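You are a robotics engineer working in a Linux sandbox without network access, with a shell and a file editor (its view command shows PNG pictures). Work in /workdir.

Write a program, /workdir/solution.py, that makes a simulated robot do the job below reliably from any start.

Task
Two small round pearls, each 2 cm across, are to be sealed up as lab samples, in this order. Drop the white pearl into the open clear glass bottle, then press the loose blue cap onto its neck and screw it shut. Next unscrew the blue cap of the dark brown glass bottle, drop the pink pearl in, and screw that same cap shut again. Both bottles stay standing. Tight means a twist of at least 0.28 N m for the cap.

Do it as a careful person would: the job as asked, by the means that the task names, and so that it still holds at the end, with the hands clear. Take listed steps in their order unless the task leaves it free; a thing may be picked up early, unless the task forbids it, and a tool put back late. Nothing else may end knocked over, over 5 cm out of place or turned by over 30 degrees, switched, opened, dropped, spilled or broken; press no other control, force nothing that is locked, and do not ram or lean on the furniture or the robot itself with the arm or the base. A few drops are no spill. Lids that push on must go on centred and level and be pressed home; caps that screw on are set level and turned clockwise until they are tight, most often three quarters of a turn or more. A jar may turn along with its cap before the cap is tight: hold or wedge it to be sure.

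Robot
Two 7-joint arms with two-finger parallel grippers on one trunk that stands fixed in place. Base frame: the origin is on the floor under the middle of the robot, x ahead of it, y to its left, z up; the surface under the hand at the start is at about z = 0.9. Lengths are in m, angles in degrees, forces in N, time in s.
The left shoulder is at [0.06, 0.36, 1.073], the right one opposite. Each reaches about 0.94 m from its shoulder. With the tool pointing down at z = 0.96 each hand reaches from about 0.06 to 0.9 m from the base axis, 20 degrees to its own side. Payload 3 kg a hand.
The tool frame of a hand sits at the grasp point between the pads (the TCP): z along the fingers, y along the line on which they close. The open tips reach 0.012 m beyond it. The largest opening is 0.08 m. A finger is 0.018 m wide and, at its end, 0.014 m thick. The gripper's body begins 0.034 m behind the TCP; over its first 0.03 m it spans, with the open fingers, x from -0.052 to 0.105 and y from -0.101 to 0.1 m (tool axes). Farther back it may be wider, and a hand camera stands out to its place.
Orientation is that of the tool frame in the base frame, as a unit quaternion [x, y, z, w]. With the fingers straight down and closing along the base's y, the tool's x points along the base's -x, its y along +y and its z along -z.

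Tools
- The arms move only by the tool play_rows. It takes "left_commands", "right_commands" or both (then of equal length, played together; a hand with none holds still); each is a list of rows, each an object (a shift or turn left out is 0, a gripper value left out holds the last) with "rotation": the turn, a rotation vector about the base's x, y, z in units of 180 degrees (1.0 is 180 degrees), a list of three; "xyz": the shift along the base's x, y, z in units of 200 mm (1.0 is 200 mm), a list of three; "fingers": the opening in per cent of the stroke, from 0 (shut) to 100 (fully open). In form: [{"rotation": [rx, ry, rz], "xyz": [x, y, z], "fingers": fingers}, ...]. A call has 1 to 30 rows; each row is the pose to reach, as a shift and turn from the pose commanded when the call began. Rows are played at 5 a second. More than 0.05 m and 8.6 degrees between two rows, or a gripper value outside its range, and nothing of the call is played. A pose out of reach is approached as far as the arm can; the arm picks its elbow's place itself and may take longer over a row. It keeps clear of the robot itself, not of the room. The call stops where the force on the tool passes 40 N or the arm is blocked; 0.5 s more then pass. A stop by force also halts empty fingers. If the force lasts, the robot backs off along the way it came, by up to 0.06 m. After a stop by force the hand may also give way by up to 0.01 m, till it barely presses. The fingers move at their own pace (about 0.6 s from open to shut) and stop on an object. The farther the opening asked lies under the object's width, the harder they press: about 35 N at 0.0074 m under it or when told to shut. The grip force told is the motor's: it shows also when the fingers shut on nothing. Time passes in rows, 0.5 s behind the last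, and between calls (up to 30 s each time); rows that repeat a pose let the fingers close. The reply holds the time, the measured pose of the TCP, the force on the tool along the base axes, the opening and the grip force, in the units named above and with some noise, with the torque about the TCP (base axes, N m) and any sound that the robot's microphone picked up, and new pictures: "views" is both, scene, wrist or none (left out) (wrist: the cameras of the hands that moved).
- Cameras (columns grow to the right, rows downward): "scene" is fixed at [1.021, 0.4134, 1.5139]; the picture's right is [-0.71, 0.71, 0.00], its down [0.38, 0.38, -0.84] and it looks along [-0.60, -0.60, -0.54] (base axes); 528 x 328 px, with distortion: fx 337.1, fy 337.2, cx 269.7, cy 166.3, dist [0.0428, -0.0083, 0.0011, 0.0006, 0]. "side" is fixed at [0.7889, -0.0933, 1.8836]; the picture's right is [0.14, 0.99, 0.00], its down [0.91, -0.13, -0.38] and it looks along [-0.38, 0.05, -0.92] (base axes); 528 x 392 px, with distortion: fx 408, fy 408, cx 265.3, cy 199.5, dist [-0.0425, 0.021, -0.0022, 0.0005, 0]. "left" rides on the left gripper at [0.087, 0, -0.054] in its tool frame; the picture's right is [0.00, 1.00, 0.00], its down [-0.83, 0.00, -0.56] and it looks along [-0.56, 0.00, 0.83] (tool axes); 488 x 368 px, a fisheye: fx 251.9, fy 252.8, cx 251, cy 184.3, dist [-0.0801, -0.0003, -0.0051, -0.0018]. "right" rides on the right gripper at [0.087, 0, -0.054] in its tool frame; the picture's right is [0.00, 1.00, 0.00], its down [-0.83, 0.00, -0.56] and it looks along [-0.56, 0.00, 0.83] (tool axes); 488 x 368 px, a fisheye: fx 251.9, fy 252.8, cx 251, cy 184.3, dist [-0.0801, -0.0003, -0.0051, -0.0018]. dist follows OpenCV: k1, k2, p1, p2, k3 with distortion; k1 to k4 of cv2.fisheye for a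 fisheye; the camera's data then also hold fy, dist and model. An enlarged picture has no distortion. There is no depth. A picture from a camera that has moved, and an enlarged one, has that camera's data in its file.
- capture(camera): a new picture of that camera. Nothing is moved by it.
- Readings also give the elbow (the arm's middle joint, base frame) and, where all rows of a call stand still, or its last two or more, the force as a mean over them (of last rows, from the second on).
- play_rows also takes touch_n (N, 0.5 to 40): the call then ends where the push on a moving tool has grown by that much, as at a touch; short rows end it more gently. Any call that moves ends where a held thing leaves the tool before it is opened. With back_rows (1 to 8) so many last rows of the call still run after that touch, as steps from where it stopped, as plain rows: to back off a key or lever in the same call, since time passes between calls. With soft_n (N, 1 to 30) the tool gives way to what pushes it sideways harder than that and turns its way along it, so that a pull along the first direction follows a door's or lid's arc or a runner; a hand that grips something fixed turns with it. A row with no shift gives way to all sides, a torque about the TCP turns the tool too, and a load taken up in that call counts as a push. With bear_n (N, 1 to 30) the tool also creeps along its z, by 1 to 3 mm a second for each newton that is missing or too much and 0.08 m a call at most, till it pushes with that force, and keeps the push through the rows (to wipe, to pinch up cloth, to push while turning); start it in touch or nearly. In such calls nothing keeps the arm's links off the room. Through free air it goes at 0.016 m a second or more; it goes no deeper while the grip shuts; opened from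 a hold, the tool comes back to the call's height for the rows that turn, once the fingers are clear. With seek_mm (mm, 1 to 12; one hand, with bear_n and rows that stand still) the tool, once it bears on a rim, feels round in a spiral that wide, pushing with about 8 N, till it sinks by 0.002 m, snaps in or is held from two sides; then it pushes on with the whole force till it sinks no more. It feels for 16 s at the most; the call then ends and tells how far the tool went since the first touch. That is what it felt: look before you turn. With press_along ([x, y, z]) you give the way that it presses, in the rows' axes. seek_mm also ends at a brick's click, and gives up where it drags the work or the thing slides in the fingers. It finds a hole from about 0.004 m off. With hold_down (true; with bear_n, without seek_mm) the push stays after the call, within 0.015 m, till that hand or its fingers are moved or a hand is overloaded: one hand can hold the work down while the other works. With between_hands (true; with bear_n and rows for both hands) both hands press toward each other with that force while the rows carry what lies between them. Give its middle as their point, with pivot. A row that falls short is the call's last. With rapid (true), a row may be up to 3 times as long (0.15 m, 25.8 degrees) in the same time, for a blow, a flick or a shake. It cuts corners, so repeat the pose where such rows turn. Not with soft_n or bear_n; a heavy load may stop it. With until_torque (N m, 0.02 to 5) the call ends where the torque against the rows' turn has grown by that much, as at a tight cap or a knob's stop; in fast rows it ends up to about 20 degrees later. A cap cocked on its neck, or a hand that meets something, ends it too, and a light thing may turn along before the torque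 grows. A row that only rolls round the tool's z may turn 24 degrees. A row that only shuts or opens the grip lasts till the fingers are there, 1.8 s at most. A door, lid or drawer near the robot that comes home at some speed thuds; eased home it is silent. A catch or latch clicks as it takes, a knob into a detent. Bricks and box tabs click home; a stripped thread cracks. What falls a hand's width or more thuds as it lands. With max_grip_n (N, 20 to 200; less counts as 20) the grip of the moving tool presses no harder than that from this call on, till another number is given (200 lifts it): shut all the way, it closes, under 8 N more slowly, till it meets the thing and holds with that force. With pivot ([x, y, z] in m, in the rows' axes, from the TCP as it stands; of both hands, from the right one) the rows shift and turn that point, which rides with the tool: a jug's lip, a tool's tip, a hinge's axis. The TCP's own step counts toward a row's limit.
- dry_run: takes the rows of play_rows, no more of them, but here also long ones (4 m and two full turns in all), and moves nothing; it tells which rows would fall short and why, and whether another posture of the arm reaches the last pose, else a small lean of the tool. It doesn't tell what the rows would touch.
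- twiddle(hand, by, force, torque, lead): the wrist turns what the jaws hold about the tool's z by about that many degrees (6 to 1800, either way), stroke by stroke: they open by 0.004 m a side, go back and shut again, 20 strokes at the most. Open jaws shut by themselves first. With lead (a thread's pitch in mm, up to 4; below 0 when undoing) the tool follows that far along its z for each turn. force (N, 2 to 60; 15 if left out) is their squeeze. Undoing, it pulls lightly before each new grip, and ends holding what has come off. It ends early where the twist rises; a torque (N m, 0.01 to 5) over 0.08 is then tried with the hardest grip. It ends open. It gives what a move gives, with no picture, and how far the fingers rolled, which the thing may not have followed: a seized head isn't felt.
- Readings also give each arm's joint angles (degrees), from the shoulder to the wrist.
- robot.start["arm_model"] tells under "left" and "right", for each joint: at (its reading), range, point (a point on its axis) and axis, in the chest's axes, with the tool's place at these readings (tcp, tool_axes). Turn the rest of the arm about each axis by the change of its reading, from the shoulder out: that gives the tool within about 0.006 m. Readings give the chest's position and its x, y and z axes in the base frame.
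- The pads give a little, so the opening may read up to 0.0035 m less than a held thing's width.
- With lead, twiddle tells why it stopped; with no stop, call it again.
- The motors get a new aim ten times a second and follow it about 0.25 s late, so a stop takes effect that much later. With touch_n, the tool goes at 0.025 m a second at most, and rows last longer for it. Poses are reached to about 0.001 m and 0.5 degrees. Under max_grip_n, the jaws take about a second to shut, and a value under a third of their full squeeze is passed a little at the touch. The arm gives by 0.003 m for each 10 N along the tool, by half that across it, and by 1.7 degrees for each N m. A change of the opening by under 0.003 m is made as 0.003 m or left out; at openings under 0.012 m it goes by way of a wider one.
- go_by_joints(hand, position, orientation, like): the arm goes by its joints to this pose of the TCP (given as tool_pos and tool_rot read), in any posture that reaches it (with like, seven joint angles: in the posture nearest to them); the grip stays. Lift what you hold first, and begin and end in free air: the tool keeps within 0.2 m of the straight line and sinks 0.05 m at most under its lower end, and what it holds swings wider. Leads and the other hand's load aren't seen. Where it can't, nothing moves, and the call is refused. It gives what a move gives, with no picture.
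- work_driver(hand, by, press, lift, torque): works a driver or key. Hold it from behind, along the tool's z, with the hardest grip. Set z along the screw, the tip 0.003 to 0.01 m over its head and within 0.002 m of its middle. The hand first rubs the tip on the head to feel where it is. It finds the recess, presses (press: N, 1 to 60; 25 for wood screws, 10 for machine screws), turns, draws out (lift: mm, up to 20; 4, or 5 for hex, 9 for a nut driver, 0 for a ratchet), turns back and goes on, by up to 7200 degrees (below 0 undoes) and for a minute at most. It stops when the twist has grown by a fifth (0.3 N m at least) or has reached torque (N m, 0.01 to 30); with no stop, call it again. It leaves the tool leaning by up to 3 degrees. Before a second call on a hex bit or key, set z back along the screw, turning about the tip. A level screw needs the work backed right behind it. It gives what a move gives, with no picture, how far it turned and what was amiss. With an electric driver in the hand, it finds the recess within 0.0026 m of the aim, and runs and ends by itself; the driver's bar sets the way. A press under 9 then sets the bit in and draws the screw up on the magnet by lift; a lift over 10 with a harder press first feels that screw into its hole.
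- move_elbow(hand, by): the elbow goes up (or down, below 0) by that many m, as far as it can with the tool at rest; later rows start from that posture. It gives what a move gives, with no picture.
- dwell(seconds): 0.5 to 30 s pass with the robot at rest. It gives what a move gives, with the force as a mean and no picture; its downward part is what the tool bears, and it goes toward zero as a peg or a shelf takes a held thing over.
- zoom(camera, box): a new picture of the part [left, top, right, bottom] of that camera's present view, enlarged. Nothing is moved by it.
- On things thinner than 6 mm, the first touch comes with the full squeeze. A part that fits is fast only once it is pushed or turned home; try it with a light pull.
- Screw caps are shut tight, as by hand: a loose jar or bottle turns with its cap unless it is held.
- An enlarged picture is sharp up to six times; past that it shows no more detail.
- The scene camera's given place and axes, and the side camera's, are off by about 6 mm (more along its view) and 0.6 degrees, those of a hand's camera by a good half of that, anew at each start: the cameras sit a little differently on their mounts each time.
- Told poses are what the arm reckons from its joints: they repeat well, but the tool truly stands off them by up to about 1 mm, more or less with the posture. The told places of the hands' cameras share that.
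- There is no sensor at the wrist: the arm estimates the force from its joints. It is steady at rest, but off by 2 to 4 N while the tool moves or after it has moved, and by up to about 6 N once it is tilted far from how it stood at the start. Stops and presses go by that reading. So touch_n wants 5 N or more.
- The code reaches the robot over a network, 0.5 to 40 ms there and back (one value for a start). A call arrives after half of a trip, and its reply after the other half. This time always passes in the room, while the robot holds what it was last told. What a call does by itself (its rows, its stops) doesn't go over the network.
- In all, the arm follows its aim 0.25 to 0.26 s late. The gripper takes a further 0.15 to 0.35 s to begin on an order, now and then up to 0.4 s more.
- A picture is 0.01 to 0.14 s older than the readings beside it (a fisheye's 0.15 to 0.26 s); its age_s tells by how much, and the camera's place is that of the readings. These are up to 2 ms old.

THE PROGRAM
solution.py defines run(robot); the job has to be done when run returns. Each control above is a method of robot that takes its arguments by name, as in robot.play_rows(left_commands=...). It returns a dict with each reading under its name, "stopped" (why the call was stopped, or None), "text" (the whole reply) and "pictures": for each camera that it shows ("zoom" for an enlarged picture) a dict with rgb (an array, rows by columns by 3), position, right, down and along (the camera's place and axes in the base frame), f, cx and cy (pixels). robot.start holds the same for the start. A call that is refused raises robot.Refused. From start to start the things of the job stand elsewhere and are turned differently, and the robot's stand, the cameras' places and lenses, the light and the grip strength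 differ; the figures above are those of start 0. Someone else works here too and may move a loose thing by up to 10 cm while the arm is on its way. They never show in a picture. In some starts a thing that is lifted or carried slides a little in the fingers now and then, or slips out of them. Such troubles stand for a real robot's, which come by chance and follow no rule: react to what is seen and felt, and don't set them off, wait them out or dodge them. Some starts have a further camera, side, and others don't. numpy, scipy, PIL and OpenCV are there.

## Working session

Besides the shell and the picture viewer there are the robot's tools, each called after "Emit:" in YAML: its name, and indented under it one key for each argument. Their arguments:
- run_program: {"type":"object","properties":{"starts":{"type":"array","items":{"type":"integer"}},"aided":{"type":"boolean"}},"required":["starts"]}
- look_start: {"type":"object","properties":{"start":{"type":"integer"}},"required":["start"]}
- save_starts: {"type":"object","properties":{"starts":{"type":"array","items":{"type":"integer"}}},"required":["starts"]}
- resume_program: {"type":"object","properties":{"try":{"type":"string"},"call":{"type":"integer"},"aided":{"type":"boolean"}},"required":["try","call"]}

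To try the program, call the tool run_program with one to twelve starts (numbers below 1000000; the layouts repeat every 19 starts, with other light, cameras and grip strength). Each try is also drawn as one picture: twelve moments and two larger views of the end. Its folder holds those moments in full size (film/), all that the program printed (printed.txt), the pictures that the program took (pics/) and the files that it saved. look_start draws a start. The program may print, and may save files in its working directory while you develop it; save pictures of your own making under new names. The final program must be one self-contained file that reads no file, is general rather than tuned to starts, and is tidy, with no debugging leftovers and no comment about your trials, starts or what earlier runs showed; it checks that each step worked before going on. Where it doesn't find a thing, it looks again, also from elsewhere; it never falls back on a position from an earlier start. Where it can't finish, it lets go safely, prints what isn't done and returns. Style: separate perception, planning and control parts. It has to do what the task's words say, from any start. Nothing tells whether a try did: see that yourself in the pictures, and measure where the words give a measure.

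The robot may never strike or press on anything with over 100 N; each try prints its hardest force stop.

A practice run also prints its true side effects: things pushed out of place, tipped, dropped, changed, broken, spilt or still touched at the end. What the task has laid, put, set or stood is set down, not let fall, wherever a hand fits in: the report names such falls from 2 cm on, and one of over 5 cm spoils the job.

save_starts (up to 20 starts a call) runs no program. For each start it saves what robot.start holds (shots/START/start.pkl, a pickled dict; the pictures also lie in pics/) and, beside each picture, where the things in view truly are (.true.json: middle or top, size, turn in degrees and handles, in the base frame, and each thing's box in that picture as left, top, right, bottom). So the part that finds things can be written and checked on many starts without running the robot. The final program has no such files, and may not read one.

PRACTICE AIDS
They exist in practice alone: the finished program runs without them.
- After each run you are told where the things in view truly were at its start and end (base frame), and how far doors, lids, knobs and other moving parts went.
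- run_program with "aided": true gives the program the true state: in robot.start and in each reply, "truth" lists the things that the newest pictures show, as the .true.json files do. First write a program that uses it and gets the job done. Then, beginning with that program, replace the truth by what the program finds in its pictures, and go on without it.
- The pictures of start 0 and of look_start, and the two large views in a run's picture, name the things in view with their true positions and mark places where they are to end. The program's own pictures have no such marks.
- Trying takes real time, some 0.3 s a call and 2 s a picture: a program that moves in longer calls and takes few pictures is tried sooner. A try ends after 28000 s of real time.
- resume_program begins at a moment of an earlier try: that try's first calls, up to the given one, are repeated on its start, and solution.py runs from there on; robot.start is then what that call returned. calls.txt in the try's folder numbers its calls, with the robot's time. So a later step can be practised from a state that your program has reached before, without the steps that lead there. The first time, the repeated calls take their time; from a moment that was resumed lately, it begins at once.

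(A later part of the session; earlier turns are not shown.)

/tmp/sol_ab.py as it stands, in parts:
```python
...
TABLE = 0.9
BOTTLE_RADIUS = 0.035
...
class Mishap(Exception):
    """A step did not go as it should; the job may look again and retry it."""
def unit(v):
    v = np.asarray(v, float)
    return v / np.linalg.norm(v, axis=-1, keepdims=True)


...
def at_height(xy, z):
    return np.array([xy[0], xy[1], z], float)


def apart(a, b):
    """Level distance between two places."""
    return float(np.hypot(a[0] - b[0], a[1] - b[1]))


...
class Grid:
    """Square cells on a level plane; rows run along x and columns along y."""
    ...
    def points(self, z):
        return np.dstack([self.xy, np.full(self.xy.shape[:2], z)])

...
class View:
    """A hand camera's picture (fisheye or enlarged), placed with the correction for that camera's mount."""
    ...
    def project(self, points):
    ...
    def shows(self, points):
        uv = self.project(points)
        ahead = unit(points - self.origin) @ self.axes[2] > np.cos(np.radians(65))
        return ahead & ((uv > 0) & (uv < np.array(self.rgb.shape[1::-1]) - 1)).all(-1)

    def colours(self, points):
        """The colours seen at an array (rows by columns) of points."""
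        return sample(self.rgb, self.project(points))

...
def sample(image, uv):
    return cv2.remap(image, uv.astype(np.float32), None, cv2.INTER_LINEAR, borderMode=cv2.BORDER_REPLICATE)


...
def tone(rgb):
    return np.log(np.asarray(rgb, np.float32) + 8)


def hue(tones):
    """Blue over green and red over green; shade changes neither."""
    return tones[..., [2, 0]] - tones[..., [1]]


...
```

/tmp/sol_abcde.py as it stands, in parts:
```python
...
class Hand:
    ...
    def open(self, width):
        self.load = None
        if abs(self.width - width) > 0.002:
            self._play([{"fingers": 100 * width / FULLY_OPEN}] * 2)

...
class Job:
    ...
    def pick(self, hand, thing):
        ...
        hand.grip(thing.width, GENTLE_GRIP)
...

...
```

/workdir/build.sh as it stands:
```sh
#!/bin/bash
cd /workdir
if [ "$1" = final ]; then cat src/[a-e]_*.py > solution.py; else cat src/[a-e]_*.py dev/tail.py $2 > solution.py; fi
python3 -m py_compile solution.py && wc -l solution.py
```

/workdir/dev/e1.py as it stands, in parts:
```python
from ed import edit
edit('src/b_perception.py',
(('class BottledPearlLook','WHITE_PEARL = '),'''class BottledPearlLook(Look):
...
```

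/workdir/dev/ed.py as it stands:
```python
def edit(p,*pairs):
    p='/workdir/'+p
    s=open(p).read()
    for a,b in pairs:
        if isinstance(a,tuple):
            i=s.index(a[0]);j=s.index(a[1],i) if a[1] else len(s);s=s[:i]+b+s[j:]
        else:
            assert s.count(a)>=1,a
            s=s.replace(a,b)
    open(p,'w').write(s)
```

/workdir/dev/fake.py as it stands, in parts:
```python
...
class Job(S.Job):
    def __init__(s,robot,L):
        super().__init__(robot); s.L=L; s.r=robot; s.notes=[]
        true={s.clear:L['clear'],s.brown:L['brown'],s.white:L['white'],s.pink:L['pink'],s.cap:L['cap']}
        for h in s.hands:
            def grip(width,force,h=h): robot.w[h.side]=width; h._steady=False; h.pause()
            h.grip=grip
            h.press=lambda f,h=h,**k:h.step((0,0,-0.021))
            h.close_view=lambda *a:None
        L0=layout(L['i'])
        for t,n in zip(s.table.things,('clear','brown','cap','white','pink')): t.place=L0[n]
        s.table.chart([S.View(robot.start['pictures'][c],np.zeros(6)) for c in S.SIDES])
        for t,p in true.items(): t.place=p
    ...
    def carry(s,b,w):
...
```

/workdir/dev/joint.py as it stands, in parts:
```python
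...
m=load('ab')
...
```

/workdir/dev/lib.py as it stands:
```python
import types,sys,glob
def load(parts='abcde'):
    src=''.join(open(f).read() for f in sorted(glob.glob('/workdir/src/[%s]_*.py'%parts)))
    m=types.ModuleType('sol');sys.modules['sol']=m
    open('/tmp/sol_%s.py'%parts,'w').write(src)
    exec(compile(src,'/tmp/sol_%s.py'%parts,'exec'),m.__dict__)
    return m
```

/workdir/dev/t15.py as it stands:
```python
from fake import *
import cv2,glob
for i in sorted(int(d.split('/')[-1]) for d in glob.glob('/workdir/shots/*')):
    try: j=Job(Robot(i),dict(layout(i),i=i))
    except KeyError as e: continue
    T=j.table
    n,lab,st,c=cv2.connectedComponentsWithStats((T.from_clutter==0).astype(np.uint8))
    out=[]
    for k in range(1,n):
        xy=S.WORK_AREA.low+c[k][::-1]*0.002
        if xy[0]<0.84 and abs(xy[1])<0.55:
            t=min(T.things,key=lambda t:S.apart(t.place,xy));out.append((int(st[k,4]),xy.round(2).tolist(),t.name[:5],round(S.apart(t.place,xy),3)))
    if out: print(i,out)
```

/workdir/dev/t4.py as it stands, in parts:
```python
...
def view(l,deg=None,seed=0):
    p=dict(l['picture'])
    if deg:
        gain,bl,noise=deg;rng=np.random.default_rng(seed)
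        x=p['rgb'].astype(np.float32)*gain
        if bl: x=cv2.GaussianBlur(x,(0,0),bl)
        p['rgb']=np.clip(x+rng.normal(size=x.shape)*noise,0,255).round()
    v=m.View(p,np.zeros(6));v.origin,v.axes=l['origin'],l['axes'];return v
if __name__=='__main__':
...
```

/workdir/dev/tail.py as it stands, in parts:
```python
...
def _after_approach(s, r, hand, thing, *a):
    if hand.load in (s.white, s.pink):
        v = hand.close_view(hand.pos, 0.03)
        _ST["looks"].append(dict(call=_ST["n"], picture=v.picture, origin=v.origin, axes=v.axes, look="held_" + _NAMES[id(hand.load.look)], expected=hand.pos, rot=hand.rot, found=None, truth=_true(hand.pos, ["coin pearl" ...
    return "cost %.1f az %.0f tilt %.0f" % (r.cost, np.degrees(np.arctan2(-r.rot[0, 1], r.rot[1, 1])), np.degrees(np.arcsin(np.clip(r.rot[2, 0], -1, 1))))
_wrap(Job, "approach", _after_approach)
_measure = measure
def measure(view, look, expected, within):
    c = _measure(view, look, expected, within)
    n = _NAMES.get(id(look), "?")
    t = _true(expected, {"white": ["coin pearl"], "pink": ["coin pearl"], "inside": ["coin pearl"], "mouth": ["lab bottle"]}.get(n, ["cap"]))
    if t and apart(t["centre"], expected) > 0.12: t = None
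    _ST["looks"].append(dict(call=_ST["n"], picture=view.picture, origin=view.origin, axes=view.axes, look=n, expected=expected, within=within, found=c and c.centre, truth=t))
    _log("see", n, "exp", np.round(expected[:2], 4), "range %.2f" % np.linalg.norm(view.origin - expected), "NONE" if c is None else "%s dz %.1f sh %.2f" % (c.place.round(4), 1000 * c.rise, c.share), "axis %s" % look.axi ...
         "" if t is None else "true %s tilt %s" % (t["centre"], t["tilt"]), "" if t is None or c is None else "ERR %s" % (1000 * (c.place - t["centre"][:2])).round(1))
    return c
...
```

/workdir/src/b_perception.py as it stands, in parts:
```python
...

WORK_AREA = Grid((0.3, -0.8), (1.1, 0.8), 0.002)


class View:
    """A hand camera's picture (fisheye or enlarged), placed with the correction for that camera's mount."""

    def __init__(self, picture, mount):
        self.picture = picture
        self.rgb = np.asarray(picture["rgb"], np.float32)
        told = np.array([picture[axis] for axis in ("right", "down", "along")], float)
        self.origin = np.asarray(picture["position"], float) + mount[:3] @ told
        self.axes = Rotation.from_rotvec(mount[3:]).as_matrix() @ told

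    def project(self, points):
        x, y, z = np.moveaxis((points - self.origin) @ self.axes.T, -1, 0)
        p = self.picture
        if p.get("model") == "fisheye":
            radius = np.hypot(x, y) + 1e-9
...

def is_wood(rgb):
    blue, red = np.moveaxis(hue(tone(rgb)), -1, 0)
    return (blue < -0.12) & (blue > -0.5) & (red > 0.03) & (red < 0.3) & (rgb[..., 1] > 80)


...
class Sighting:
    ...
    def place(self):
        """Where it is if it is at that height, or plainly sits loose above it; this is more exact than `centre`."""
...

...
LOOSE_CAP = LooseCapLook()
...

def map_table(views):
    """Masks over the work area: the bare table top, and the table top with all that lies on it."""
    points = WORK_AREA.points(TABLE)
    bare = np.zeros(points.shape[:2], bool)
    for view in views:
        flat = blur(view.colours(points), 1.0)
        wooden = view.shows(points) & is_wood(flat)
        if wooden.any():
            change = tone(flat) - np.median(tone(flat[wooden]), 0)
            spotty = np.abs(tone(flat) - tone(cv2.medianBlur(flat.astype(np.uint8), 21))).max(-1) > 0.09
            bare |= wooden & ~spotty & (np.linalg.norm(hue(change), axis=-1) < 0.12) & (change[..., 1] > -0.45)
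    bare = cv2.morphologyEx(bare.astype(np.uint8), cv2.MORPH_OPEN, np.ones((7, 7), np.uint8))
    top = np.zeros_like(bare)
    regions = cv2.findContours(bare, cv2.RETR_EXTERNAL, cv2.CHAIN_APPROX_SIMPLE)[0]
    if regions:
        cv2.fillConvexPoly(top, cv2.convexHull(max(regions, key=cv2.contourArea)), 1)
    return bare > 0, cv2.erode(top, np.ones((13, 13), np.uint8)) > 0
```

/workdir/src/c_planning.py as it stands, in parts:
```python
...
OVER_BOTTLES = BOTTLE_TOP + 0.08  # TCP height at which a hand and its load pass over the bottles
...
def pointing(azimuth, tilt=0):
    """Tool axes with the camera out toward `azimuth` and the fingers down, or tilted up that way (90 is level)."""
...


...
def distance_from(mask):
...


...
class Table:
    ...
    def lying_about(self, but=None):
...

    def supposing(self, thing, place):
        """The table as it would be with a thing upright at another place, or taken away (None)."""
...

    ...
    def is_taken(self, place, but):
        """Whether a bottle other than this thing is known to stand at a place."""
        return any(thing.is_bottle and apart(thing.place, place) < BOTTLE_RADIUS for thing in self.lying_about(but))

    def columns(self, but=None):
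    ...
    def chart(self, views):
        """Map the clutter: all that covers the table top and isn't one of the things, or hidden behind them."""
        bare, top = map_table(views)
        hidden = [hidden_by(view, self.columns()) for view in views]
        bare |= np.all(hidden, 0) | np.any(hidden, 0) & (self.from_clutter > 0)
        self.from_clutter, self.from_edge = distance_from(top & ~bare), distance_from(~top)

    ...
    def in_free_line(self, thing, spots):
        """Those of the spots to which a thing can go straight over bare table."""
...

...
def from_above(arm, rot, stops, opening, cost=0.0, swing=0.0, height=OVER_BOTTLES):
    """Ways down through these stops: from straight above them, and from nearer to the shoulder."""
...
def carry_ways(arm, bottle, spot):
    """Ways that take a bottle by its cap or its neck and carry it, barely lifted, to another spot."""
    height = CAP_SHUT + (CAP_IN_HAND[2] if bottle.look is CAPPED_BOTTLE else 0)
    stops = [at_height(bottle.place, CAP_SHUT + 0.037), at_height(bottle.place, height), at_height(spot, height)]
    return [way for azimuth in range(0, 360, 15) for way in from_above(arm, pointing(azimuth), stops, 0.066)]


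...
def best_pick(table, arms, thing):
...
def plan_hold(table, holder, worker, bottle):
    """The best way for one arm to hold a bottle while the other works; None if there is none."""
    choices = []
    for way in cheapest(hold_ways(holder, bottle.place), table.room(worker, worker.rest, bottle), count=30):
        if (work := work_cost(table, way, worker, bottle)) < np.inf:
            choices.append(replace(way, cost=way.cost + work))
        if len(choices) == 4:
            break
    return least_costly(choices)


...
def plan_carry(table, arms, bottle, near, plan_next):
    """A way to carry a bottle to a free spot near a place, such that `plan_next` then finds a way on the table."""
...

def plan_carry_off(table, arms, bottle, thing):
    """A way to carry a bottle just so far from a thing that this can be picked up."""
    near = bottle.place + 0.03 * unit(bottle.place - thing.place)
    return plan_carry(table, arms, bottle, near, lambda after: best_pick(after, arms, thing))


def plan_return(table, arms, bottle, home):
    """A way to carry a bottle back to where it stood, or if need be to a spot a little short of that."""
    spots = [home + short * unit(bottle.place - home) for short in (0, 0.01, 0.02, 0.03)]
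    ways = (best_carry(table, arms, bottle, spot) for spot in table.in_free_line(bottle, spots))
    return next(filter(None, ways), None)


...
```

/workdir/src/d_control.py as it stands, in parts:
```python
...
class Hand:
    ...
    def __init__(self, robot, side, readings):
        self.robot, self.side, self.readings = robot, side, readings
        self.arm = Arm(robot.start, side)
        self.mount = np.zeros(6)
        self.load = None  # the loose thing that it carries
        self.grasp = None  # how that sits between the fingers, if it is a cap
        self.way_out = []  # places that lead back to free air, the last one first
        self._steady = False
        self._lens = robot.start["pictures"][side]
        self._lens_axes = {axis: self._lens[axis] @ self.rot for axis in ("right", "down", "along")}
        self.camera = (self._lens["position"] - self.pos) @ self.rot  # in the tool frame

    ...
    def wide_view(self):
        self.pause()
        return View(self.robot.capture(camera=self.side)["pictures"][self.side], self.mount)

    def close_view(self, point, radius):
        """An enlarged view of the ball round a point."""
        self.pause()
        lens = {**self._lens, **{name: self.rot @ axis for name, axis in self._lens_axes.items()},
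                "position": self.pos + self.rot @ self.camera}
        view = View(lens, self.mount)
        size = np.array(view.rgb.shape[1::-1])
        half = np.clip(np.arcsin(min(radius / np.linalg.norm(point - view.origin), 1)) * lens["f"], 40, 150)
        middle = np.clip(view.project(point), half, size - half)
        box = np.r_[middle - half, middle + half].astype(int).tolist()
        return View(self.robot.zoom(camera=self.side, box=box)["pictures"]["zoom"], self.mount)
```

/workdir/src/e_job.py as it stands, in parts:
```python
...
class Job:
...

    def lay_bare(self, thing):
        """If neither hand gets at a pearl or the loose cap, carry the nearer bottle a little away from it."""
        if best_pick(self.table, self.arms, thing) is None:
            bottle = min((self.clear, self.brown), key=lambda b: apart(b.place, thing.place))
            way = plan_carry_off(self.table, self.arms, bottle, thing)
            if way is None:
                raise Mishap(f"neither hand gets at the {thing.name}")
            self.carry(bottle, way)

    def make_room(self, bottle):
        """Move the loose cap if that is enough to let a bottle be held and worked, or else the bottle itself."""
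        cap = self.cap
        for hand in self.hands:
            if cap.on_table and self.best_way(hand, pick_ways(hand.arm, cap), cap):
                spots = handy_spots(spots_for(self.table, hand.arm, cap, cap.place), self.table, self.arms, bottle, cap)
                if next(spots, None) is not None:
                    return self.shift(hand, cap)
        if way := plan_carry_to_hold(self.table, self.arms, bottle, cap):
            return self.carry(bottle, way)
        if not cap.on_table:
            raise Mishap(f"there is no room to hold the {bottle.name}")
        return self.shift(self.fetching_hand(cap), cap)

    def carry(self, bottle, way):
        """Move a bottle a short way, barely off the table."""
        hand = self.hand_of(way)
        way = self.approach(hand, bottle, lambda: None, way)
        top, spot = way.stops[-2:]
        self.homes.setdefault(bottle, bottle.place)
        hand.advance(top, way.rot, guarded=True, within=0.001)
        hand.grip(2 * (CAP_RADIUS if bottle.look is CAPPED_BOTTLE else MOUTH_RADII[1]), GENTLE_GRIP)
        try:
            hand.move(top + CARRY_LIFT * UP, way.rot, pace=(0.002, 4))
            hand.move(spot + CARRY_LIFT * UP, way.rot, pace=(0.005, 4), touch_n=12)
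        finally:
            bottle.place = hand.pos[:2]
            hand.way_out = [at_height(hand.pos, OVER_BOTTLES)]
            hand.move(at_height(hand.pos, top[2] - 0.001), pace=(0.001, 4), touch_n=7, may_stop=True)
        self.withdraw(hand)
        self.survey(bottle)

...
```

Emit:
save_starts:
  starts: [116,117,118,119,120,121,122,123,124,125,126,127,128,129,130,131,132,133,134,135]

```text
shots/116: start.pkl, pics/000_scene.true.json, pics/000_right.true.json, pics/000_left.true.json, pics/000_side.true.json
shots/117: start.pkl, pics/000_scene.true.json, pics/000_right.true.json, pics/000_left.true.json, pics/000_side.true.json
shots/118: start.pkl, pics/000_scene.true.json, pics/000_right.true.json, pics/000_left.true.json, pics/000_side.true.json
shots/119: start.pkl, pics/000_scene.true.json, pics/000_right.true.json, pics/000_left.true.json, pics/000_side.true.json
shots/120: start.pkl, pics/000_scene.true.json, pics/000_right.true.json, pics/000_left.true.json, pics/000_side.true.json
shots/121: start.pkl, pics/000_scene.true.json, pics/000_right.true.json, pics/000_left.true.json, pics/000_side.true.json
shots/122: start.pkl, pics/000_scene.true.json, pics/000_right.true.json, pics/000_left.true.json, pics/000_side.true.json
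shots/123: start.pkl, pics/000_scene.true.json, pics/000_right.true.json, pics/000_left.true.json, pics/000_side.true.json
shots/124: start.pkl, pics/000_scene.true.json, pics/000_right.true.json, pics/000_left.true.json, pics/000_side.true.json
shots/125: start.pkl, pics/000_scene.true.json, pics/000_right.true.json, pics/000_left.true.json, pics/000_side.true.json
shots/126: start.pkl, pics/000_scene.true.json, pics/000_right.true.json, pics/000_left.true.json, pics/000_side.true.json
shots/127: start.pkl, pics/000_scene.true.json, pics/000_right.true.json, pics/000_left.true.json, pics/000_side.true.json
shots/128: start.pkl, pics/000_scene.true.json, pics/000_right.true.json, pics/000_left.true.json, pics/000_side.true.json
shots/129: start.pkl, pics/000_scene.true.json, pics/000_right.true.json, pics/000_left.true.json, pics/000_side.true.json
shots/130: start.pkl, pics/000_scene.true.json, pics/000_right.true.json, pics/000_left.true.json, pics/000_side.true.json
shots/131: start.pkl, pics/000_scene.true.json, pics/000_right.true.json, pics/000_left.true.json, pics/000_side.true.json
shots/132: start.pkl, pics/000_scene.true.json, pics/000_right.true.json, pics/000_left.true.json, pics/000_side.true.json
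shots/133: start.pkl, pics/000_scene.true.json, pics/000_right.true.json, pics/000_left.true.json, pics/000_side.true.json
shots/134: start.pkl, pics/000_scene.true.json, pics/000_right.true.json, pics/000_left.true.json, pics/000_side.true.json
shots/135: start.pkl, pics/000_scene.true.json, pics/000_right.true.json, pics/000_left.true.json, pics/000_side.true.json
```

Emit:
save_starts:
  starts: [136,137,138,139,140,141,142,143,144,145,146,147,148,149,150,151,152,153,154,155]

```text
shots/136: start.pkl, pics/000_scene.true.json, pics/000_right.true.json, pics/000_left.true.json, pics/000_side.true.json
shots/137: start.pkl, pics/000_scene.true.json, pics/000_right.true.json, pics/000_left.true.json, pics/000_side.true.json
shots/138: start.pkl, pics/000_scene.true.json, pics/000_right.true.json, pics/000_left.true.json, pics/000_side.true.json
shots/139: start.pkl, pics/000_scene.true.json, pics/000_right.true.json, pics/000_left.true.json, pics/000_side.true.json
shots/140: start.pkl, pics/000_scene.true.json, pics/000_right.true.json, pics/000_left.true.json, pics/000_side.true.json
shots/141: start.pkl, pics/000_scene.true.json, pics/000_right.true.json, pics/000_left.true.json, pics/000_side.true.json
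shots/142: start.pkl, pics/000_scene.true.json, pics/000_right.true.json, pics/000_left.true.json, pics/000_side.true.json
shots/143: start.pkl, pics/000_scene.true.json, pics/000_right.true.json, pics/000_left.true.json, pics/000_side.true.json
shots/144: start.pkl, pics/000_scene.true.json, pics/000_right.true.json, pics/000_left.true.json, pics/000_side.true.json
shots/145: start.pkl, pics/000_scene.true.json, pics/000_right.true.json, pics/000_left.true.json, pics/000_side.true.json
shots/146: start.pkl, pics/000_scene.true.json, pics/000_right.true.json, pics/000_left.true.json, pics/000_side.true.json
shots/147: start.pkl, pics/000_scene.true.json, pics/000_right.true.json, pics/000_left.true.json, pics/000_side.true.json
shots/148: start.pkl, pics/000_scene.true.json, pics/000_right.true.json, pics/000_left.true.json, pics/000_side.true.json
shots/149: start.pkl, pics/000_scene.true.json, pics/000_right.true.json, pics/000_left.true.json, pics/000_side.true.json
shots/150: start.pkl, pics/000_scene.true.json, pics/000_right.true.json, pics/000_left.true.json, pics/000_side.true.json
shots/151: start.pkl, pics/000_scene.true.json, pics/000_right.true.json, pics/000_left.true.json, pics/000_side.true.json
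shots/152: start.pkl, pics/000_scene.true.json, pics/000_right.true.json, pics/000_left.true.json, pics/000_side.true.json
shots/153: start.pkl, pics/000_scene.true.json, pics/000_right.true.json, pics/000_left.true.json, pics/000_side.true.json
shots/154: start.pkl, pics/000_scene.true.json, pics/000_right.true.json, pics/000_left.true.json, pics/000_side.true.json
shots/155: start.pkl, pics/000_scene.true.json, pics/000_right.true.json, pics/000_left.true.json, pics/000_side.true.json
```

```bash
cd /workdir/dev && cat > t19.py <<'E'
import pickle,glob,numpy as np,cv2
from lib import load
S=load()
G=S.Grid((0.55,-0.45),(0.75,0.45),0.004);P=G.points(S.TABLE)
rows=[]
for i in sorted(int(d.split('/')[-1]) for d in glob.glob('/workdir/shots/*')):
    st=pickle.load(open(f'/workdir/shots/{i}/start.pkl','rb'))
    for c in S.SIDES:
        if c not in st['pictures']: print('no',i,c);continue
        v=S.View(st['pictures'][c],np.zeros(6));col=v.colours(P)[v.shows(P)];m=np.median(col,0)
        hp=v.rgb-cv2.GaussianBlur(v.rgb,(0,0),1.2);noise=1.48*np.median(np.abs(S.sample(hp,v.project(P).round())[v.shows(P)][:,1]))
        g=v.rgb.mean(-1);gx=cv2.Laplacian(cv2.GaussianBlur(g,(0,0),0.7),cv2.CV_32F);gy=cv2.Laplacian(cv2.GaussianBlur(g,(0,0),2),cv2.CV_32F)
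        sharp=np.percentile(np.abs(gx),99.5)/np.percentile(np.abs(gy),99.5)
        rows.append((i,c[0],m,S.hue(S.tone(m)),(col[:,0]>252).mean(),noise,sharp))
def show(title,key,n=5):
    print(title,' | '.join('%d%s %s n%.1f s%.1f'%(r[0],r[1],r[2].astype(int).tolist(),r[5],r[6]) for r in sorted(rows,key=key)[:n]))
show('cast',lambda r:-np.linalg.norm(r[3]-(-0.24,0.15)),7);show('dark',lambda r:r[2][1]);show('bright',lambda r:-r[2][1]);show('noise',lambda r:-r[5]);show('blur',lambda r:r[6])
print(len(rows),np.median([r[5] for r in rows]),np.median([r[6] for r in rows]))
E
python3 t19.py
```

```text
cast 47r [192, 213, 193] n2.5 s4.0 | 80r [254, 251, 198] n1.1 s4.7 | 136l [214, 169, 118] n1.8 s5.0 | 12l [209, 193, 166] n2.1 s4.7 | 82l [198, 159, 110] n1.5 s4.6 | 130l [216, 175, 123] n1.3 s5.5 | 104l [234, 213, 183] n1.8 s3.0
dark 18r [190, 155, 114] n1.4 s3.8 | 149l [182, 156, 121] n1.7 s5.4 | 82l [198, 159, 110] n1.5 s4.6 | 152r [187, 159, 124] n1.3 s2.9 | 17l [187, 160, 125] n2.0 s4.1
bright 80r [254, 251, 198] n1.1 s4.7 | 55r [254, 232, 178] n1.9 s4.4 | 43l [254, 231, 173] n1.7 s4.4 | 86r [254, 230, 180] n1.8 s4.2 | 88l [253, 229, 186] n2.7 s4.7
noise 154l [252, 217, 161] n2.9 s5.6 | 154r [230, 200, 155] n2.8 s5.9 | 110l [213, 176, 135] n2.8 s5.9 | 36l [211, 180, 131] n2.8 s5.7 | 3r [220, 191, 151] n2.8 s4.2
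blur 148r [202, 174, 135] n1.8 s2.7 | 113l [252, 222, 180] n1.6 s2.7 | 151l [218, 186, 138] n1.1 s2.8 | 27l [223, 197, 156] n1.5 s2.8 | 66r [254, 214, 164] n1.4 s2.8
312 1.7859321 4.246359
```

```bash
cd /workdir/dev && PYTHONPATH=. python3 - <<'E'
from ed import edit
edit('src/b_perception.py',
('''WORK_AREA = Grid((0.3, -0.8), (1.1, 0.8), 0.002)
''','''WORK_AREA = Grid((0.3, -0.8), (1.1, 0.8), 0.002)
WOOD = np.float32([215, 185, 144])  # the table top's colour in a well balanced picture
LEAST_CLUTTER = 0.0002  # area of the smallest patch that is taken for a thing rather than for a shadow's edge
'''),
('''    """A hand camera's picture (fisheye or enlarged), placed with the correction for that camera's mount."""

    def __init__(self, picture, mount):
        self.picture = picture
        self.rgb = np.asarray(picture["rgb"], np.float32)
''','''    """A hand camera's picture (fisheye or enlarged), corrected for that camera's mount and colour cast."""

    def __init__(self, picture, mount, gain=1):
        self.picture = picture
        self.rgb = np.minimum(np.asarray(picture["rgb"], np.float32) * gain, 255)
'''),
('''def is_wood(rgb):''','''def white_balance(view):
    """The gain for each colour that makes the near part of the table look like `WOOD` in this view."""
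    points = Grid((0.55, -0.45), (0.75, 0.45), 0.004).points(TABLE)
    return WOOD / np.maximum(np.median(view.colours(points)[view.shows(points)], 0), 1)


def is_wood(rgb):'''),
('''def map_table(views):''','''def without_specks(mask):
    _, labels, stats, _ = cv2.connectedComponentsWithStats(mask.astype(np.uint8))
    return mask & (stats[labels, cv2.CC_STAT_AREA] * WORK_AREA.step ** 2 > LEAST_CLUTTER)


def map_table(views):'''))
edit('src/c_planning.py',
("distance_from(top & ~bare), distance_from(~top)","distance_from(without_specks(top & ~bare)), distance_from(~top)"),
('''        """Whether a bottle other than this thing is known to stand at a place."""
        return any(thing.is_bottle and apart(thing.place, place) < BOTTLE_RADIUS for thing in self.lying_about(but))
''','''        """Whether a bottle or a pearl other than this thing is known to be at a place."""
        return any(apart(thing.place, place) < thing.width / 2
                   for thing in self.lying_about(but) if thing.look is not LOOSE_CAP)
'''),
('''    return [way for azimuth in range(0, 360, 15) for way in from_above(arm, pointing(azimuth), stops, 0.066)]
''','''    stops.append(at_height(spot, OVER_BOTTLES - 0.03))
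    return [way for azimuth in range(0, 360, 15) for way in from_above(arm, pointing(azimuth), stops, 0.066)]
'''),
('''    choices = []
    for spot in table.in_free_line(bottle, spots)[:24]:
''','''    choices = []
    for spot in sorted(table.in_free_line(bottle, spots), key=lambda spot: apart(spot, near))[:36]:
'''),
(("def plan_carry_off(","def plan_return("),'''def plan_carry_off(table, arms, bottles, thing):
    """A bottle and a way to carry it so far from a thing that this can be picked up, if need be after the other too."""
    nearer, farther = sorted(bottles, key=lambda bottle: apart(bottle.place, thing.place))
    for bottle, later in ((nearer, None), (farther, None), (nearer, farther), (farther, nearer)):
        near = bottle.place + 0.03 * unit(bottle.place - thing.place)
        if best_pick(table.supposing(bottle, None).supposing(later, None), arms, thing):
            way = plan_carry(table, arms, bottle, near, lambda then: best_pick(then.supposing(later, None), arms, thing))
            if way:
                return bottle, way
    return None


'''))
edit('src/d_control.py',
("""        self.mount = np.zeros(6)
""","""        self.mount = np.zeros(6)  # the camera's shift and turn from where it is told to be
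        self.gain = None  # and its white balance, which is taken from the first wide view
"""),
("""        return View(self.robot.capture(camera=self.side)["pictures"][self.side], self.mount)
""","""        picture = self.robot.capture(camera=self.side)["pictures"][self.side]
        if self.gain is None:
            self.gain = white_balance(View(picture, self.mount))
        return View(picture, self.mount, self.gain)
"""),
("""["pictures"]["zoom"], self.mount)""","""["pictures"]["zoom"], self.mount, self.gain)"""))
edit('src/e_job.py',
(("    def lay_bare(","    def make_room("),'''    def lay_bare(self, thing):
        """If neither hand gets at a pearl or the loose cap, carry the bottles that stand in the way a little off."""
        for _ in range(3):
            if best_pick(self.table, self.arms, thing):
                return
            plan = plan_carry_off(self.table, self.arms, (self.clear, self.brown), thing)
            if plan is None:
                break
            self.carry(*plan)
        raise Mishap(f"neither hand gets at the {thing.name}")

'''),
("top, spot = way.stops[-2:]","top, spot, clear = way.stops[-3:]"),
("hand.way_out = [at_height(hand.pos, OVER_BOTTLES)]","hand.way_out = [at_height(hand.pos, clear[2])]"))
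edit('dev/tail.py',("picture=view.picture, origin","picture=view.picture, gain=view.gain, origin"),("picture=v.picture, origin","picture=v.picture, gain=v.gain, origin"),
("_measure = measure\n","_measure = measure\n_vi = View.__init__\ndef _view_init(s, picture, mount, gain=1):\n    _vi(s, picture, mount, gain); s.gain = gain\nView.__init__ = _view_init\n"))
edit('dev/t4.py',("v=m.View(p,np.zeros(6));","v=m.View(p,np.zeros(6),l.get('gain',1));"))
edit('dev/fake.py',("s.table.chart([S.View(robot.start['pictures'][c],np.zeros(6)) for c in S.SIDES])","s.table.chart([S.View(p,np.zeros(6),S.white_balance(S.View(p,np.zeros(6)))) for p in (robot.start['pictures'][c] for c in S.SIDES)])"))
E
cd .. && ./build.sh && awk 'length>120' src/*.py; cd dev; python3 t15.py | python3 -c "
import sys,ast
for l in sys.stdin:
    i,r=l.split(' ',1);r=[x for x in ast.literal_eval(r.replace('np.float64','')) if x[1][0]<0.765]
    if r: print(i,r)
"; cat joint.py | head -20
```

```text
1855 solution.py
            way = plan_carry(table, arms, bottle, near, lambda then: best_pick(then.supposing(later, None), arms, thing))
49 [(52, [0.71, -0.32], 'cap', 0.051)]
64 [(54, [0.76, -0.22], 'cap', 0.049)]
72 [(68, [0.71, -0.22], 'cap', 0.05)]
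73 [(57, [0.75, 0.04], 'brown', 0.107)]
78 [(60, [0.71, -0.37], 'cap', 0.052)]
101 [(57, [0.72, -0.27], 'cap', 0.049), (63, [0.74, -0.01], 'brown', 0.067)]
107 [(1231, [0.5, 0.03], 'white', 0.117), (125, [0.49, 0.49], 'brown', 0.365), (64, [0.5, -0.49], 'clear', 0.268)]
113 [(57, [0.69, 0.18], 'brown', 0.116)]
136 [(67, [0.71, -0.27], 'cap', 0.054), (63, [0.74, -0.03], 'white', 0.161)]
144 [(53, [0.7, -0.32], 'cap', 0.048)]
149 [(212, [0.74, 0.02], 'brown', 0.09)]
154 [(65, [0.7, -0.37], 'cap', 0.046)]
import pickle,numpy as np,sys,cv2
sys.path.insert(0,'/workdir/dev')
from lib import load
from scipy.optimize import least_squares
m=load('ab')
def looks(run):
    S=pickle.load(open(f'/workdir/runs/{run}/looks.pkl','rb'))
    for l in S['looks']:
        l['picture']['rgb']=cv2.imdecode(l['picture']['rgb'],1)
    return S['looks']
if __name__=='__main__':
    L=looks(sys.argv[1])
    H={'mouth':1.036,'capped':1.029,'cap':0.913,'white':0.906,'pink':0.906}
    D=[]
    mounts={}
    for i,l in enumerate(L):
        if l['found'] is None or l['truth'] is None: continue
        f=l['found'][0] if l['look']=='inhand' else l['found']
        t=np.array(l['truth']['centre'],float)
        if l['look']=='mouth': t[2]=1.036
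```

```bash
cd /workdir/dev && PYTHONPATH=. python3 - <<'E'
from ed import edit
edit('src/b_perception.py',("LEAST_CLUTTER = 0.0002","LEAST_CLUTTER = 0.0003"))
edit('src/c_planning.py',
('''        near = bottle.place + 0.03 * unit(bottle.place - thing.place)
        if best_pick(table.supposing(bottle, None).supposing(later, None), arms, thing):
            way = plan_carry(table, arms, bottle, near, lambda then: best_pick(then.supposing(later, None), arms, thing))
            if way:
                return bottle, way
''','''        def pick(after):
            return best_pick(after.supposing(later, None), arms, thing)

        near = bottle.place + 0.03 * unit(bottle.place - thing.place)
        if pick(table.supposing(bottle, None)) and (way := plan_carry(table, arms, bottle, near, pick)):
            return bottle, way
'''))
E
cd .. && ./build.sh && awk 'length>120' src/*.py; cd dev; (NEAR=1 nice timeout 2400 python3 fake.py 100 101 102 110 112 113 115 108 120 121 122 123 124 125 126 127 > /tmp/f1.txt 2>&1 &)
```

```text
1856 solution.py
```

Emit:
run_program:
  starts: [47,80,43,10,52,107,149,148,154,50]
  aided: true

```text
start 47: the program ran to its end; ended at 611 s after 398 calls; force stops 0; side effects: none; picture: runs/036_start47/film.png
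truly, at the start (base frame, m): coin pearl middle [0.517, 0.021, 0.906], turned -145.0 degrees; lab bottle top [0.619, -0.084, 0.905], turned -71.0 degrees; lab bottle middle [0.619, -0.084, 0.968], turned -71.0 degrees; lab bottle middle [0.751, 0.224, 0.968], turned 125.0 degrees; coin pearl middle [0.789, 0.517, 0.906], turned 74.0 degrees; lab bottle top [0.751, 0.224, 0.905], turned 125.0 degrees; cap middle [0.751, 0.224, 1.029], turned 125.0 degrees
truly, at the end (base frame, m): coin pearl middle [0.628, -0.091, 0.911], turned -117.0 degrees; lab bottle top [0.618, -0.084, 0.905], turned -73.0 degrees; lab bottle middle [0.618, -0.084, 0.968], turned -73.0 degrees; lab bottle middle [0.75, 0.225, 0.968], turned 124.0 degrees; coin pearl middle [0.75, 0.225, 0.911], turned 43.0 degrees; lab bottle top [0.75, 0.225, 0.905], turned 124.0 degrees; cap middle [0.75, 0.225, 1.029], turned -138.0 degrees; cap middle [0.618, -0.084, 1.029], turned -28.0 degrees
truly, parts that move: flat-nose pliers moving handle turns from 0 (shut) to 30 (open) degrees: 5 at the start, 5 to 5 on the way, 5 at the end; round-nose pliers moving handle turns from 0 (shut) to 30 (open) degrees: 5 at the start, 5 to 5 on the way, 5 at the end; eyelet press lever turns from 0 (shut) to 65 (open) degrees: -0 at the start, -0 to -0 on the way, -0 at the end
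Both pearls are sealed in their bottles.
calls 398 robot time 610.7 real 1447

start 80: the program ran to its end; ended at 786 s after 552 calls; force stops 1, the hardest at 50 N; side effects: none; picture: runs/036_start80/film.png
truly, at the start (base frame, m): coin pearl middle [0.599, -0.108, 0.906], turned 123.0 degrees; lab bottle middle [0.572, 0.087, 0.968], turned -51.0 degrees; lab bottle middle [0.62, 0.343, 0.968], turned 110.0 degrees; coin pearl middle [0.873, 0.126, 0.906], turned -68.0 degrees; lab bottle top [0.62, 0.343, 0.905], turned 110.0 degrees; cap middle [0.62, 0.343, 1.029], turned 110.0 degrees; cap middle [0.71, -0.17, 0.913], turned 90.0 degrees
truly, at the end (base frame, m): coin pearl middle [0.572, 0.089, 0.911], turned 152.0 degrees; lab bottle top [0.572, 0.088, 0.905], turned -51.0 degrees; lab bottle middle [0.572, 0.088, 0.968], turned -51.0 degrees; lab bottle middle [0.622, 0.344, 0.968], turned 110.0 degrees; coin pearl middle [0.605, 0.338, 0.915], turned -138.0 degrees; lab bottle top [0.622, 0.344, 0.905], turned 110.0 degrees; cap middle [0.622, 0.344, 1.029], turned -31.0 degrees; cap middle [0.572, 0.088, 1.029], turned 107.0 degrees
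truly, parts that move: round-nose pliers moving handle turns from 0 (shut) to 30 (open) degrees: 5 at the start, 5 to 5 on the way, 5 at the end; flat-nose pliers moving handle turns from 0 (shut) to 30 (open) degrees: 5 at the start, 5 to 5 on the way, 5 at the end; eyelet press lever turns from 0 (shut) to 65 (open) degrees: -0 at the start, -0 to -0 on the way, -0 at the end; resin curing lamp power switch turns from -26 (shut) to 26 (open) degrees: -26 at the start, -26 to -26 on the way, -26 at the end
Trying to unscrew the brown bottle's cap: the left hand was stopped: stopped in row 1 (left hand): the force on the tool passed its limit at 50 N (the readings are from after the stop); the commanded pose is now the measured one.
Both pearls are sealed in their bottles.
calls 552 robot time 786.1 real 1732

start 43: the program ran to its end; ended at 928 s after 726 calls; force stops 0; side effects: none; picture: runs/036_start43/film.png
truly, at the start (base frame, m): coin pearl middle [0.587, -0.397, 0.906], turned -83.0 degrees; lab bottle top [0.598, -0.026, 0.905], turned 38.0 degrees; lab bottle middle [0.598, -0.026, 0.968], turned 38.0 degrees; lab bottle middle [0.746, 0.041, 0.968], turned 50.0 degrees; coin pearl middle [0.763, 0.46, 0.906], turned -11.0 degrees; cap middle [0.746, 0.041, 1.029], turned 50.0 degrees
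truly, at the end (base frame, m): coin pearl middle [0.653, -0.064, 0.911], turned -68.0 degrees; lab bottle top [0.654, -0.064, 0.905], turned 39.0 degrees; lab bottle middle [0.654, -0.064, 0.968], turned 39.0 degrees; lab bottle middle [0.748, 0.041, 0.968], turned 49.0 degrees; coin pearl middle [0.745, 0.038, 0.911], turned 68.0 degrees; lab bottle top [0.748, 0.041, 0.905], turned 49.0 degrees
truly, parts that move: flat-nose pliers moving handle turns from 0 (shut) to 30 (open) degrees: 5 at the start, 5 to 5 on the way, 5 at the end; round-nose pliers moving handle turns from 0 (shut) to 30 (open) degrees: 5 at the start, 5 to 5 on the way, 5 at the end
Trying to find the things and check the hand cameras: the clear bottle is not where it was seen.
Trying to screw the brown bottle shut again: the cap does not go down over the neck.
Trying to screw the brown bottle shut again: the cap slipped out of the right hand.
Both pearls are sealed in their bottles.
calls 726 robot time 927.9 real 2090

start 10: the program ran to its end; ended at 607 s after 393 calls; force stops 0; side effects: none; picture: runs/036_start10/film.png
truly, at the start (base frame, m): coin pearl middle [0.61, -0.231, 0.906], turned -158.0 degrees; lab bottle top [0.545, -0.161, 0.905], turned -90.0 degrees; lab bottle middle [0.545, -0.161, 0.968], turned -90.0 degrees; lab bottle middle [0.567, 0.27, 0.968], turned 93.0 degrees; coin pearl middle [0.868, 0.167, 0.906], turned -150.0 degrees; lab bottle top [0.567, 0.27, 0.905], turned 93.0 degrees; cap middle [0.567, 0.27, 1.029], turned 93.0 degrees; cap middle [0.71, -0.17, 0.913], turned 90.0 degrees
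truly, at the end (base frame, m): coin pearl middle [0.553, -0.161, 0.911], turned 47.0 degrees; lab bottle top [0.546, -0.161, 0.905], turned -91.0 degrees; lab bottle middle [0.546, -0.161, 0.968], turned -91.0 degrees; lab bottle middle [0.565, 0.27, 0.968], turned 92.0 degrees; coin pearl middle [0.546, 0.276, 0.911], turned -17.0 degrees; lab bottle top [0.565, 0.27, 0.905], turned 92.0 degrees; cap middle [0.565, 0.27, 1.029], turned 163.0 degrees; cap middle [0.546, -0.161, 1.029], turned -33.0 degrees
truly, parts that move: flat-nose pliers moving handle turns from 0 (shut) to 30 (open) degrees: 5 at the start, 5 to 5 on the way, 5 at the end; round-nose pliers moving handle turns from 0 (shut) to 30 (open) degrees: 5 at the start, 5 to 5 on the way, 5 at the end; bead scale tare key slides from 0 (shut) to 3 (open) mm: -0 at the start, -0 to -0 on the way, -0 at the end
Both pearls are sealed in their bottles.
calls 393 robot time 606.8 real 1413

start 52: the program ran to its end; ended at 665 s after 476 calls; force stops 0; side effects: none; picture: runs/036_start52/film.png
truly, at the start (base frame, m): coin pearl middle [0.672, -0.088, 0.906], turned -34.0 degrees; lab bottle top [0.542, -0.091, 0.905], turned 65.0 degrees; lab bottle middle [0.542, -0.091, 0.968], turned 65.0 degrees; lab bottle middle [0.539, 0.218, 0.968], turned 5.0 degrees; coin pearl middle [0.826, 0.34, 0.906], turned -92.0 degrees; lab bottle top [0.539, 0.218, 0.905], turned 5.0 degrees; cap middle [0.539, 0.218, 1.029], turned 5.0 degrees
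truly, at the end (base frame, m): coin pearl middle [0.561, -0.093, 0.915], turned 121.0 degrees; lab bottle top [0.542, -0.091, 0.905], turned 65.0 degrees; lab bottle middle [0.542, -0.091, 0.968], turned 65.0 degrees; lab bottle middle [0.539, 0.218, 0.968], turned 2.0 degrees; coin pearl middle [0.537, 0.233, 0.911], turned -169.0 degrees; lab bottle top [0.539, 0.218, 0.905], turned 2.0 degrees; cap middle [0.539, 0.218, 1.029], turned -99.0 degrees; cap middle [0.542, -0.091, 1.029], turned 87.0 degrees
truly, parts that move: round-nose pliers moving handle turns from 0 (shut) to 30 (open) degrees: 5 at the start, 5 to 5 on the way, 5 at the end; flat-nose pliers moving handle turns from 0 (shut) to 30 (open) degrees: 5 at the start, 5 to 5 on the way, 5 at the end; hot foil press lever turns from 0 (shut) to 65 (open) degrees: -0 at the start, -0 to -0 on the way, -0 at the end
Both pearls are sealed in their bottles.
calls 476 robot time 665.2 real 1517

start 107: the program ran to its end; ended at 756 s after 511 calls; force stops 0; side effects: none; picture: runs/036_start107/film.png
truly, at the start (base frame, m): coin pearl middle [0.572, -0.054, 0.906], turned 172.0 degrees; lab bottle top [0.547, -0.226, 0.905], turned 134.0 degrees; lab bottle middle [0.547, -0.226, 0.968], turned 134.0 degrees; lab bottle middle [0.611, 0.144, 0.968], turned 8.0 degrees; coin pearl middle [0.852, 0.401, 0.906], turned 149.0 degrees; lab bottle top [0.611, 0.144, 0.905], turned 8.0 degrees; cap middle [0.611, 0.144, 1.029], turned 8.0 degrees
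truly, at the end (base frame, m): coin pearl middle [0.558, -0.235, 0.911], turned 156.0 degrees; lab bottle top [0.547, -0.225, 0.905], turned 133.0 degrees; lab bottle middle [0.547, -0.225, 0.968], turned 133.0 degrees; lab bottle middle [0.609, 0.143, 0.968], turned 9.0 degrees; coin pearl middle [0.608, 0.144, 0.911], turned 75.0 degrees; lab bottle top [0.609, 0.143, 0.905], turned 9.0 degrees; cap middle [0.547, -0.225, 1.029], turned -173.0 degrees; cap middle [0.609, 0.143, 1.029], turned -139.0 degrees
truly, parts that move: flat-nose pliers moving handle turns from 0 (shut) to 30 (open) degrees: 5 at the start, 5 to 5 on the way, 5 at the end; round-nose pliers moving handle turns from 0 (shut) to 30 (open) degrees: 5 at the start, 5 to 5 on the way, 5 at the end
Trying to screw the brown bottle shut again: the cap does not go down over the neck.
Both pearls are sealed in their bottles.
calls 511 robot time 755.9 real 1760

start 149: the program ran to its end; ended at 881 s after 668 calls; force stops 0; side effects: none; picture: runs/036_start149/film.png
truly, at the start (base frame, m): coin pearl middle [0.543, -0.166, 0.906], turned -113.0 degrees; lab bottle top [0.623, 0.063, 0.905], turned -99.0 degrees; lab bottle middle [0.623, 0.063, 0.968], turned -99.0 degrees; lab bottle middle [0.687, -0.048, 0.968], turned 96.0 degrees; coin pearl middle [0.857, 0.392, 0.906], turned 134.0 degrees; lab bottle top [0.687, -0.048, 0.905], turned 96.0 degrees; cap middle [0.687, -0.048, 1.029], turned 96.0 degrees; cap middle [0.71, -0.17, 0.913], turned 90.0 degrees; resin bear keyring middle [0.832, -0.26, 0.915], turned 83.0 degrees; resin pendant middle [0.84, -0.14, 0.902], turned 90.0 degrees; dice keyring middle [0.826, -0.322, 0.909], turned 83.0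 degrees; swivel clasp middle [0.829, -0.384, 0.903], turned 84.0 degrees; resin pendant middle [0.915, -0.14, 0.902], turned 90.0 degrees
truly, at the end (base frame, m): coin pearl middle [0.623, 0.071, 0.915], turned 155.0 degrees; lab bottle top [0.622, 0.063, 0.905], turned -101.0 degrees; lab bottle middle [0.622, 0.063, 0.968], turned -101.0 degrees; lab bottle middle [0.688, -0.05, 0.968], turned 95.0 degrees; coin pearl middle [0.676, -0.061, 0.915], turned 117.0 degrees; lab bottle top [0.688, -0.05, 0.905], turned 95.0 degrees
truly, parts that move: flat-nose pliers moving handle turns from 0 (shut) to 30 (open) degrees: 5 at the start, 5 to 5 on the way, 5 at the end; round-nose pliers moving handle turns from 0 (shut) to 30 (open) degrees: 5 at the start, 5 to 5 on the way, 5 at the end
Trying to unscrew the brown bottle's cap: the cap slipped out of the left hand.
Trying to screw the brown bottle shut again: the cap slipped out of the left hand.
Trying to screw the brown bottle shut again: the cap slipped out of the left hand.
Trying to screw the brown bottle shut again: the cap slipped out of the left hand.
Trying to screw the brown bottle shut again: the cap slipped out of the left hand.
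Both pearls are sealed in their bottles.
calls 668 robot time 881.4 real 1988

start 148: the program ran to its end; ended at 645 s after 462 calls; force stops 0; side effects: none; picture: runs/036_start148/film.png
truly, at the start (base frame, m): coin pearl middle [0.621, -0.111, 0.906], turned 65.0 degrees; lab bottle top [0.538, 0.055, 0.905], turned -116.0 degrees; lab bottle middle [0.538, 0.055, 0.968], turned -116.0 degrees; lab bottle middle [0.577, 0.192, 0.968], turned -126.0 degrees; coin pearl middle [0.743, 0.52, 0.906], turned 143.0 degrees; lab bottle top [0.577, 0.192, 0.905], turned -126.0 degrees; cap middle [0.577, 0.192, 1.029], turned -126.0 degrees
truly, at the end (base frame, m): coin pearl middle [0.537, 0.056, 0.911], turned -173.0 degrees; lab bottle top [0.538, 0.055, 0.905], turned -118.0 degrees; lab bottle middle [0.538, 0.055, 0.968], turned -118.0 degrees; lab bottle middle [0.576, 0.192, 0.968], turned -126.0 degrees; coin pearl middle [0.583, 0.203, 0.911], turned 166.0 degrees; lab bottle top [0.576, 0.192, 0.905], turned -126.0 degrees; cap middle [0.576, 0.192, 1.029], turned -35.0 degrees
truly, parts that move: flat-nose pliers moving handle turns from 0 (shut) to 30 (open) degrees: 5 at the start, 5 to 5 on the way, 5 at the end; round-nose pliers moving handle turns from 0 (shut) to 30 (open) degrees: 5 at the start, 5 to 5 on the way, 5 at the end
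Trying to drop the pink pearl into the brown bottle: the pink pearl slipped out of the left hand.
Both pearls are sealed in their bottles.
calls 462 robot time 644.9 real 1431

start 154: the program ran to its end; ended at 656 s after 462 calls; force stops 0; side effects: none; picture: runs/036_start154/film.png
truly, at the start (base frame, m): coin pearl middle [0.626, -0.377, 0.906], turned -141.0 degrees; lab bottle top [0.585, -0.212, 0.905], turned 98.0 degrees; lab bottle middle [0.585, -0.212, 0.968], turned 98.0 degrees; lab bottle middle [0.608, -0.009, 0.968], turned -160.0 degrees; coin pearl middle [0.798, 0.313, 0.906], turned -51.0 degrees; lab bottle top [0.608, -0.009, 0.905], turned -160.0 degrees; cap middle [0.608, -0.009, 1.029], turned -160.0 degrees; cap middle [0.71, -0.32, 0.913], turned 90.0 degrees
truly, at the end (base frame, m): coin pearl middle [0.585, -0.211, 0.911], turned -142.0 degrees; lab bottle top [0.585, -0.211, 0.905], turned 97.0 degrees; lab bottle middle [0.585, -0.211, 0.968], turned 97.0 degrees; lab bottle middle [0.608, -0.009, 0.968], turned -161.0 degrees; coin pearl middle [0.608, -0.009, 0.911], turned -67.0 degrees; lab bottle top [0.608, -0.009, 0.905], turned -161.0 degrees; cap middle [0.585, -0.211, 1.029], turned 177.0 degrees
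truly, parts that move: flat-nose pliers moving handle turns from 0 (shut) to 30 (open) degrees: 5 at the start, 5 to 5 on the way, 5 at the end; round-nose pliers moving handle turns from 0 (shut) to 30 (open) degrees: 5 at the start, 5 to 5 on the way, 5 at the end
Trying to drop the white pearl into the clear bottle: the white pearl slipped out of the right hand.
Both pearls are sealed in their bottles.
calls 462 robot time 656.0 real 1420

start 50: the program ran to its end; ended at 577 s after 405 calls; force stops 0; side effects: none; picture: runs/036_start50/film.png
truly, at the start (base frame, m): coin pearl middle [0.572, -0.054, 0.906], turned 172.0 degrees; lab bottle top [0.547, -0.226, 0.905], turned 134.0 degrees; lab bottle middle [0.547, -0.226, 0.968], turned 134.0 degrees; lab bottle middle [0.611, 0.144, 0.968], turned 8.0 degrees; coin pearl middle [0.852, 0.401, 0.906], turned 149.0 degrees; lab bottle top [0.611, 0.144, 0.905], turned 8.0 degrees; cap middle [0.611, 0.144, 1.029], turned 8.0 degrees; cap middle [0.71, -0.17, 0.913], turned 90.0 degrees
truly, at the end (base frame, m): coin pearl middle [0.548, -0.225, 0.911], turned 156.0 degrees; lab bottle top [0.547, -0.225, 0.905], turned 133.0 degrees; lab bottle middle [0.547, -0.225, 0.968], turned 133.0 degrees; lab bottle middle [0.609, 0.143, 0.968], turned 9.0 degrees; coin pearl middle [0.61, 0.144, 0.911], turned 149.0 degrees; lab bottle top [0.609, 0.143, 0.905], turned 9.0 degrees; cap middle [0.547, -0.225, 1.029], turned -158.0 degrees; cap middle [0.609, 0.143, 1.029], turned 20.0 degrees
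truly, parts that move: flat-nose pliers moving handle turns from 0 (shut) to 30 (open) degrees: 5 at the start, 5 to 5 on the way, 5 at the end; round-nose pliers moving handle turns from 0 (shut) to 30 (open) degrees: 5 at the start, 5 to 5 on the way, 5 at the end
Trying to unscrew the brown bottle's cap: the cap slipped out of the left hand.
Both pearls are sealed in their bottles.
calls 405 robot time 577.0 real 1343
```

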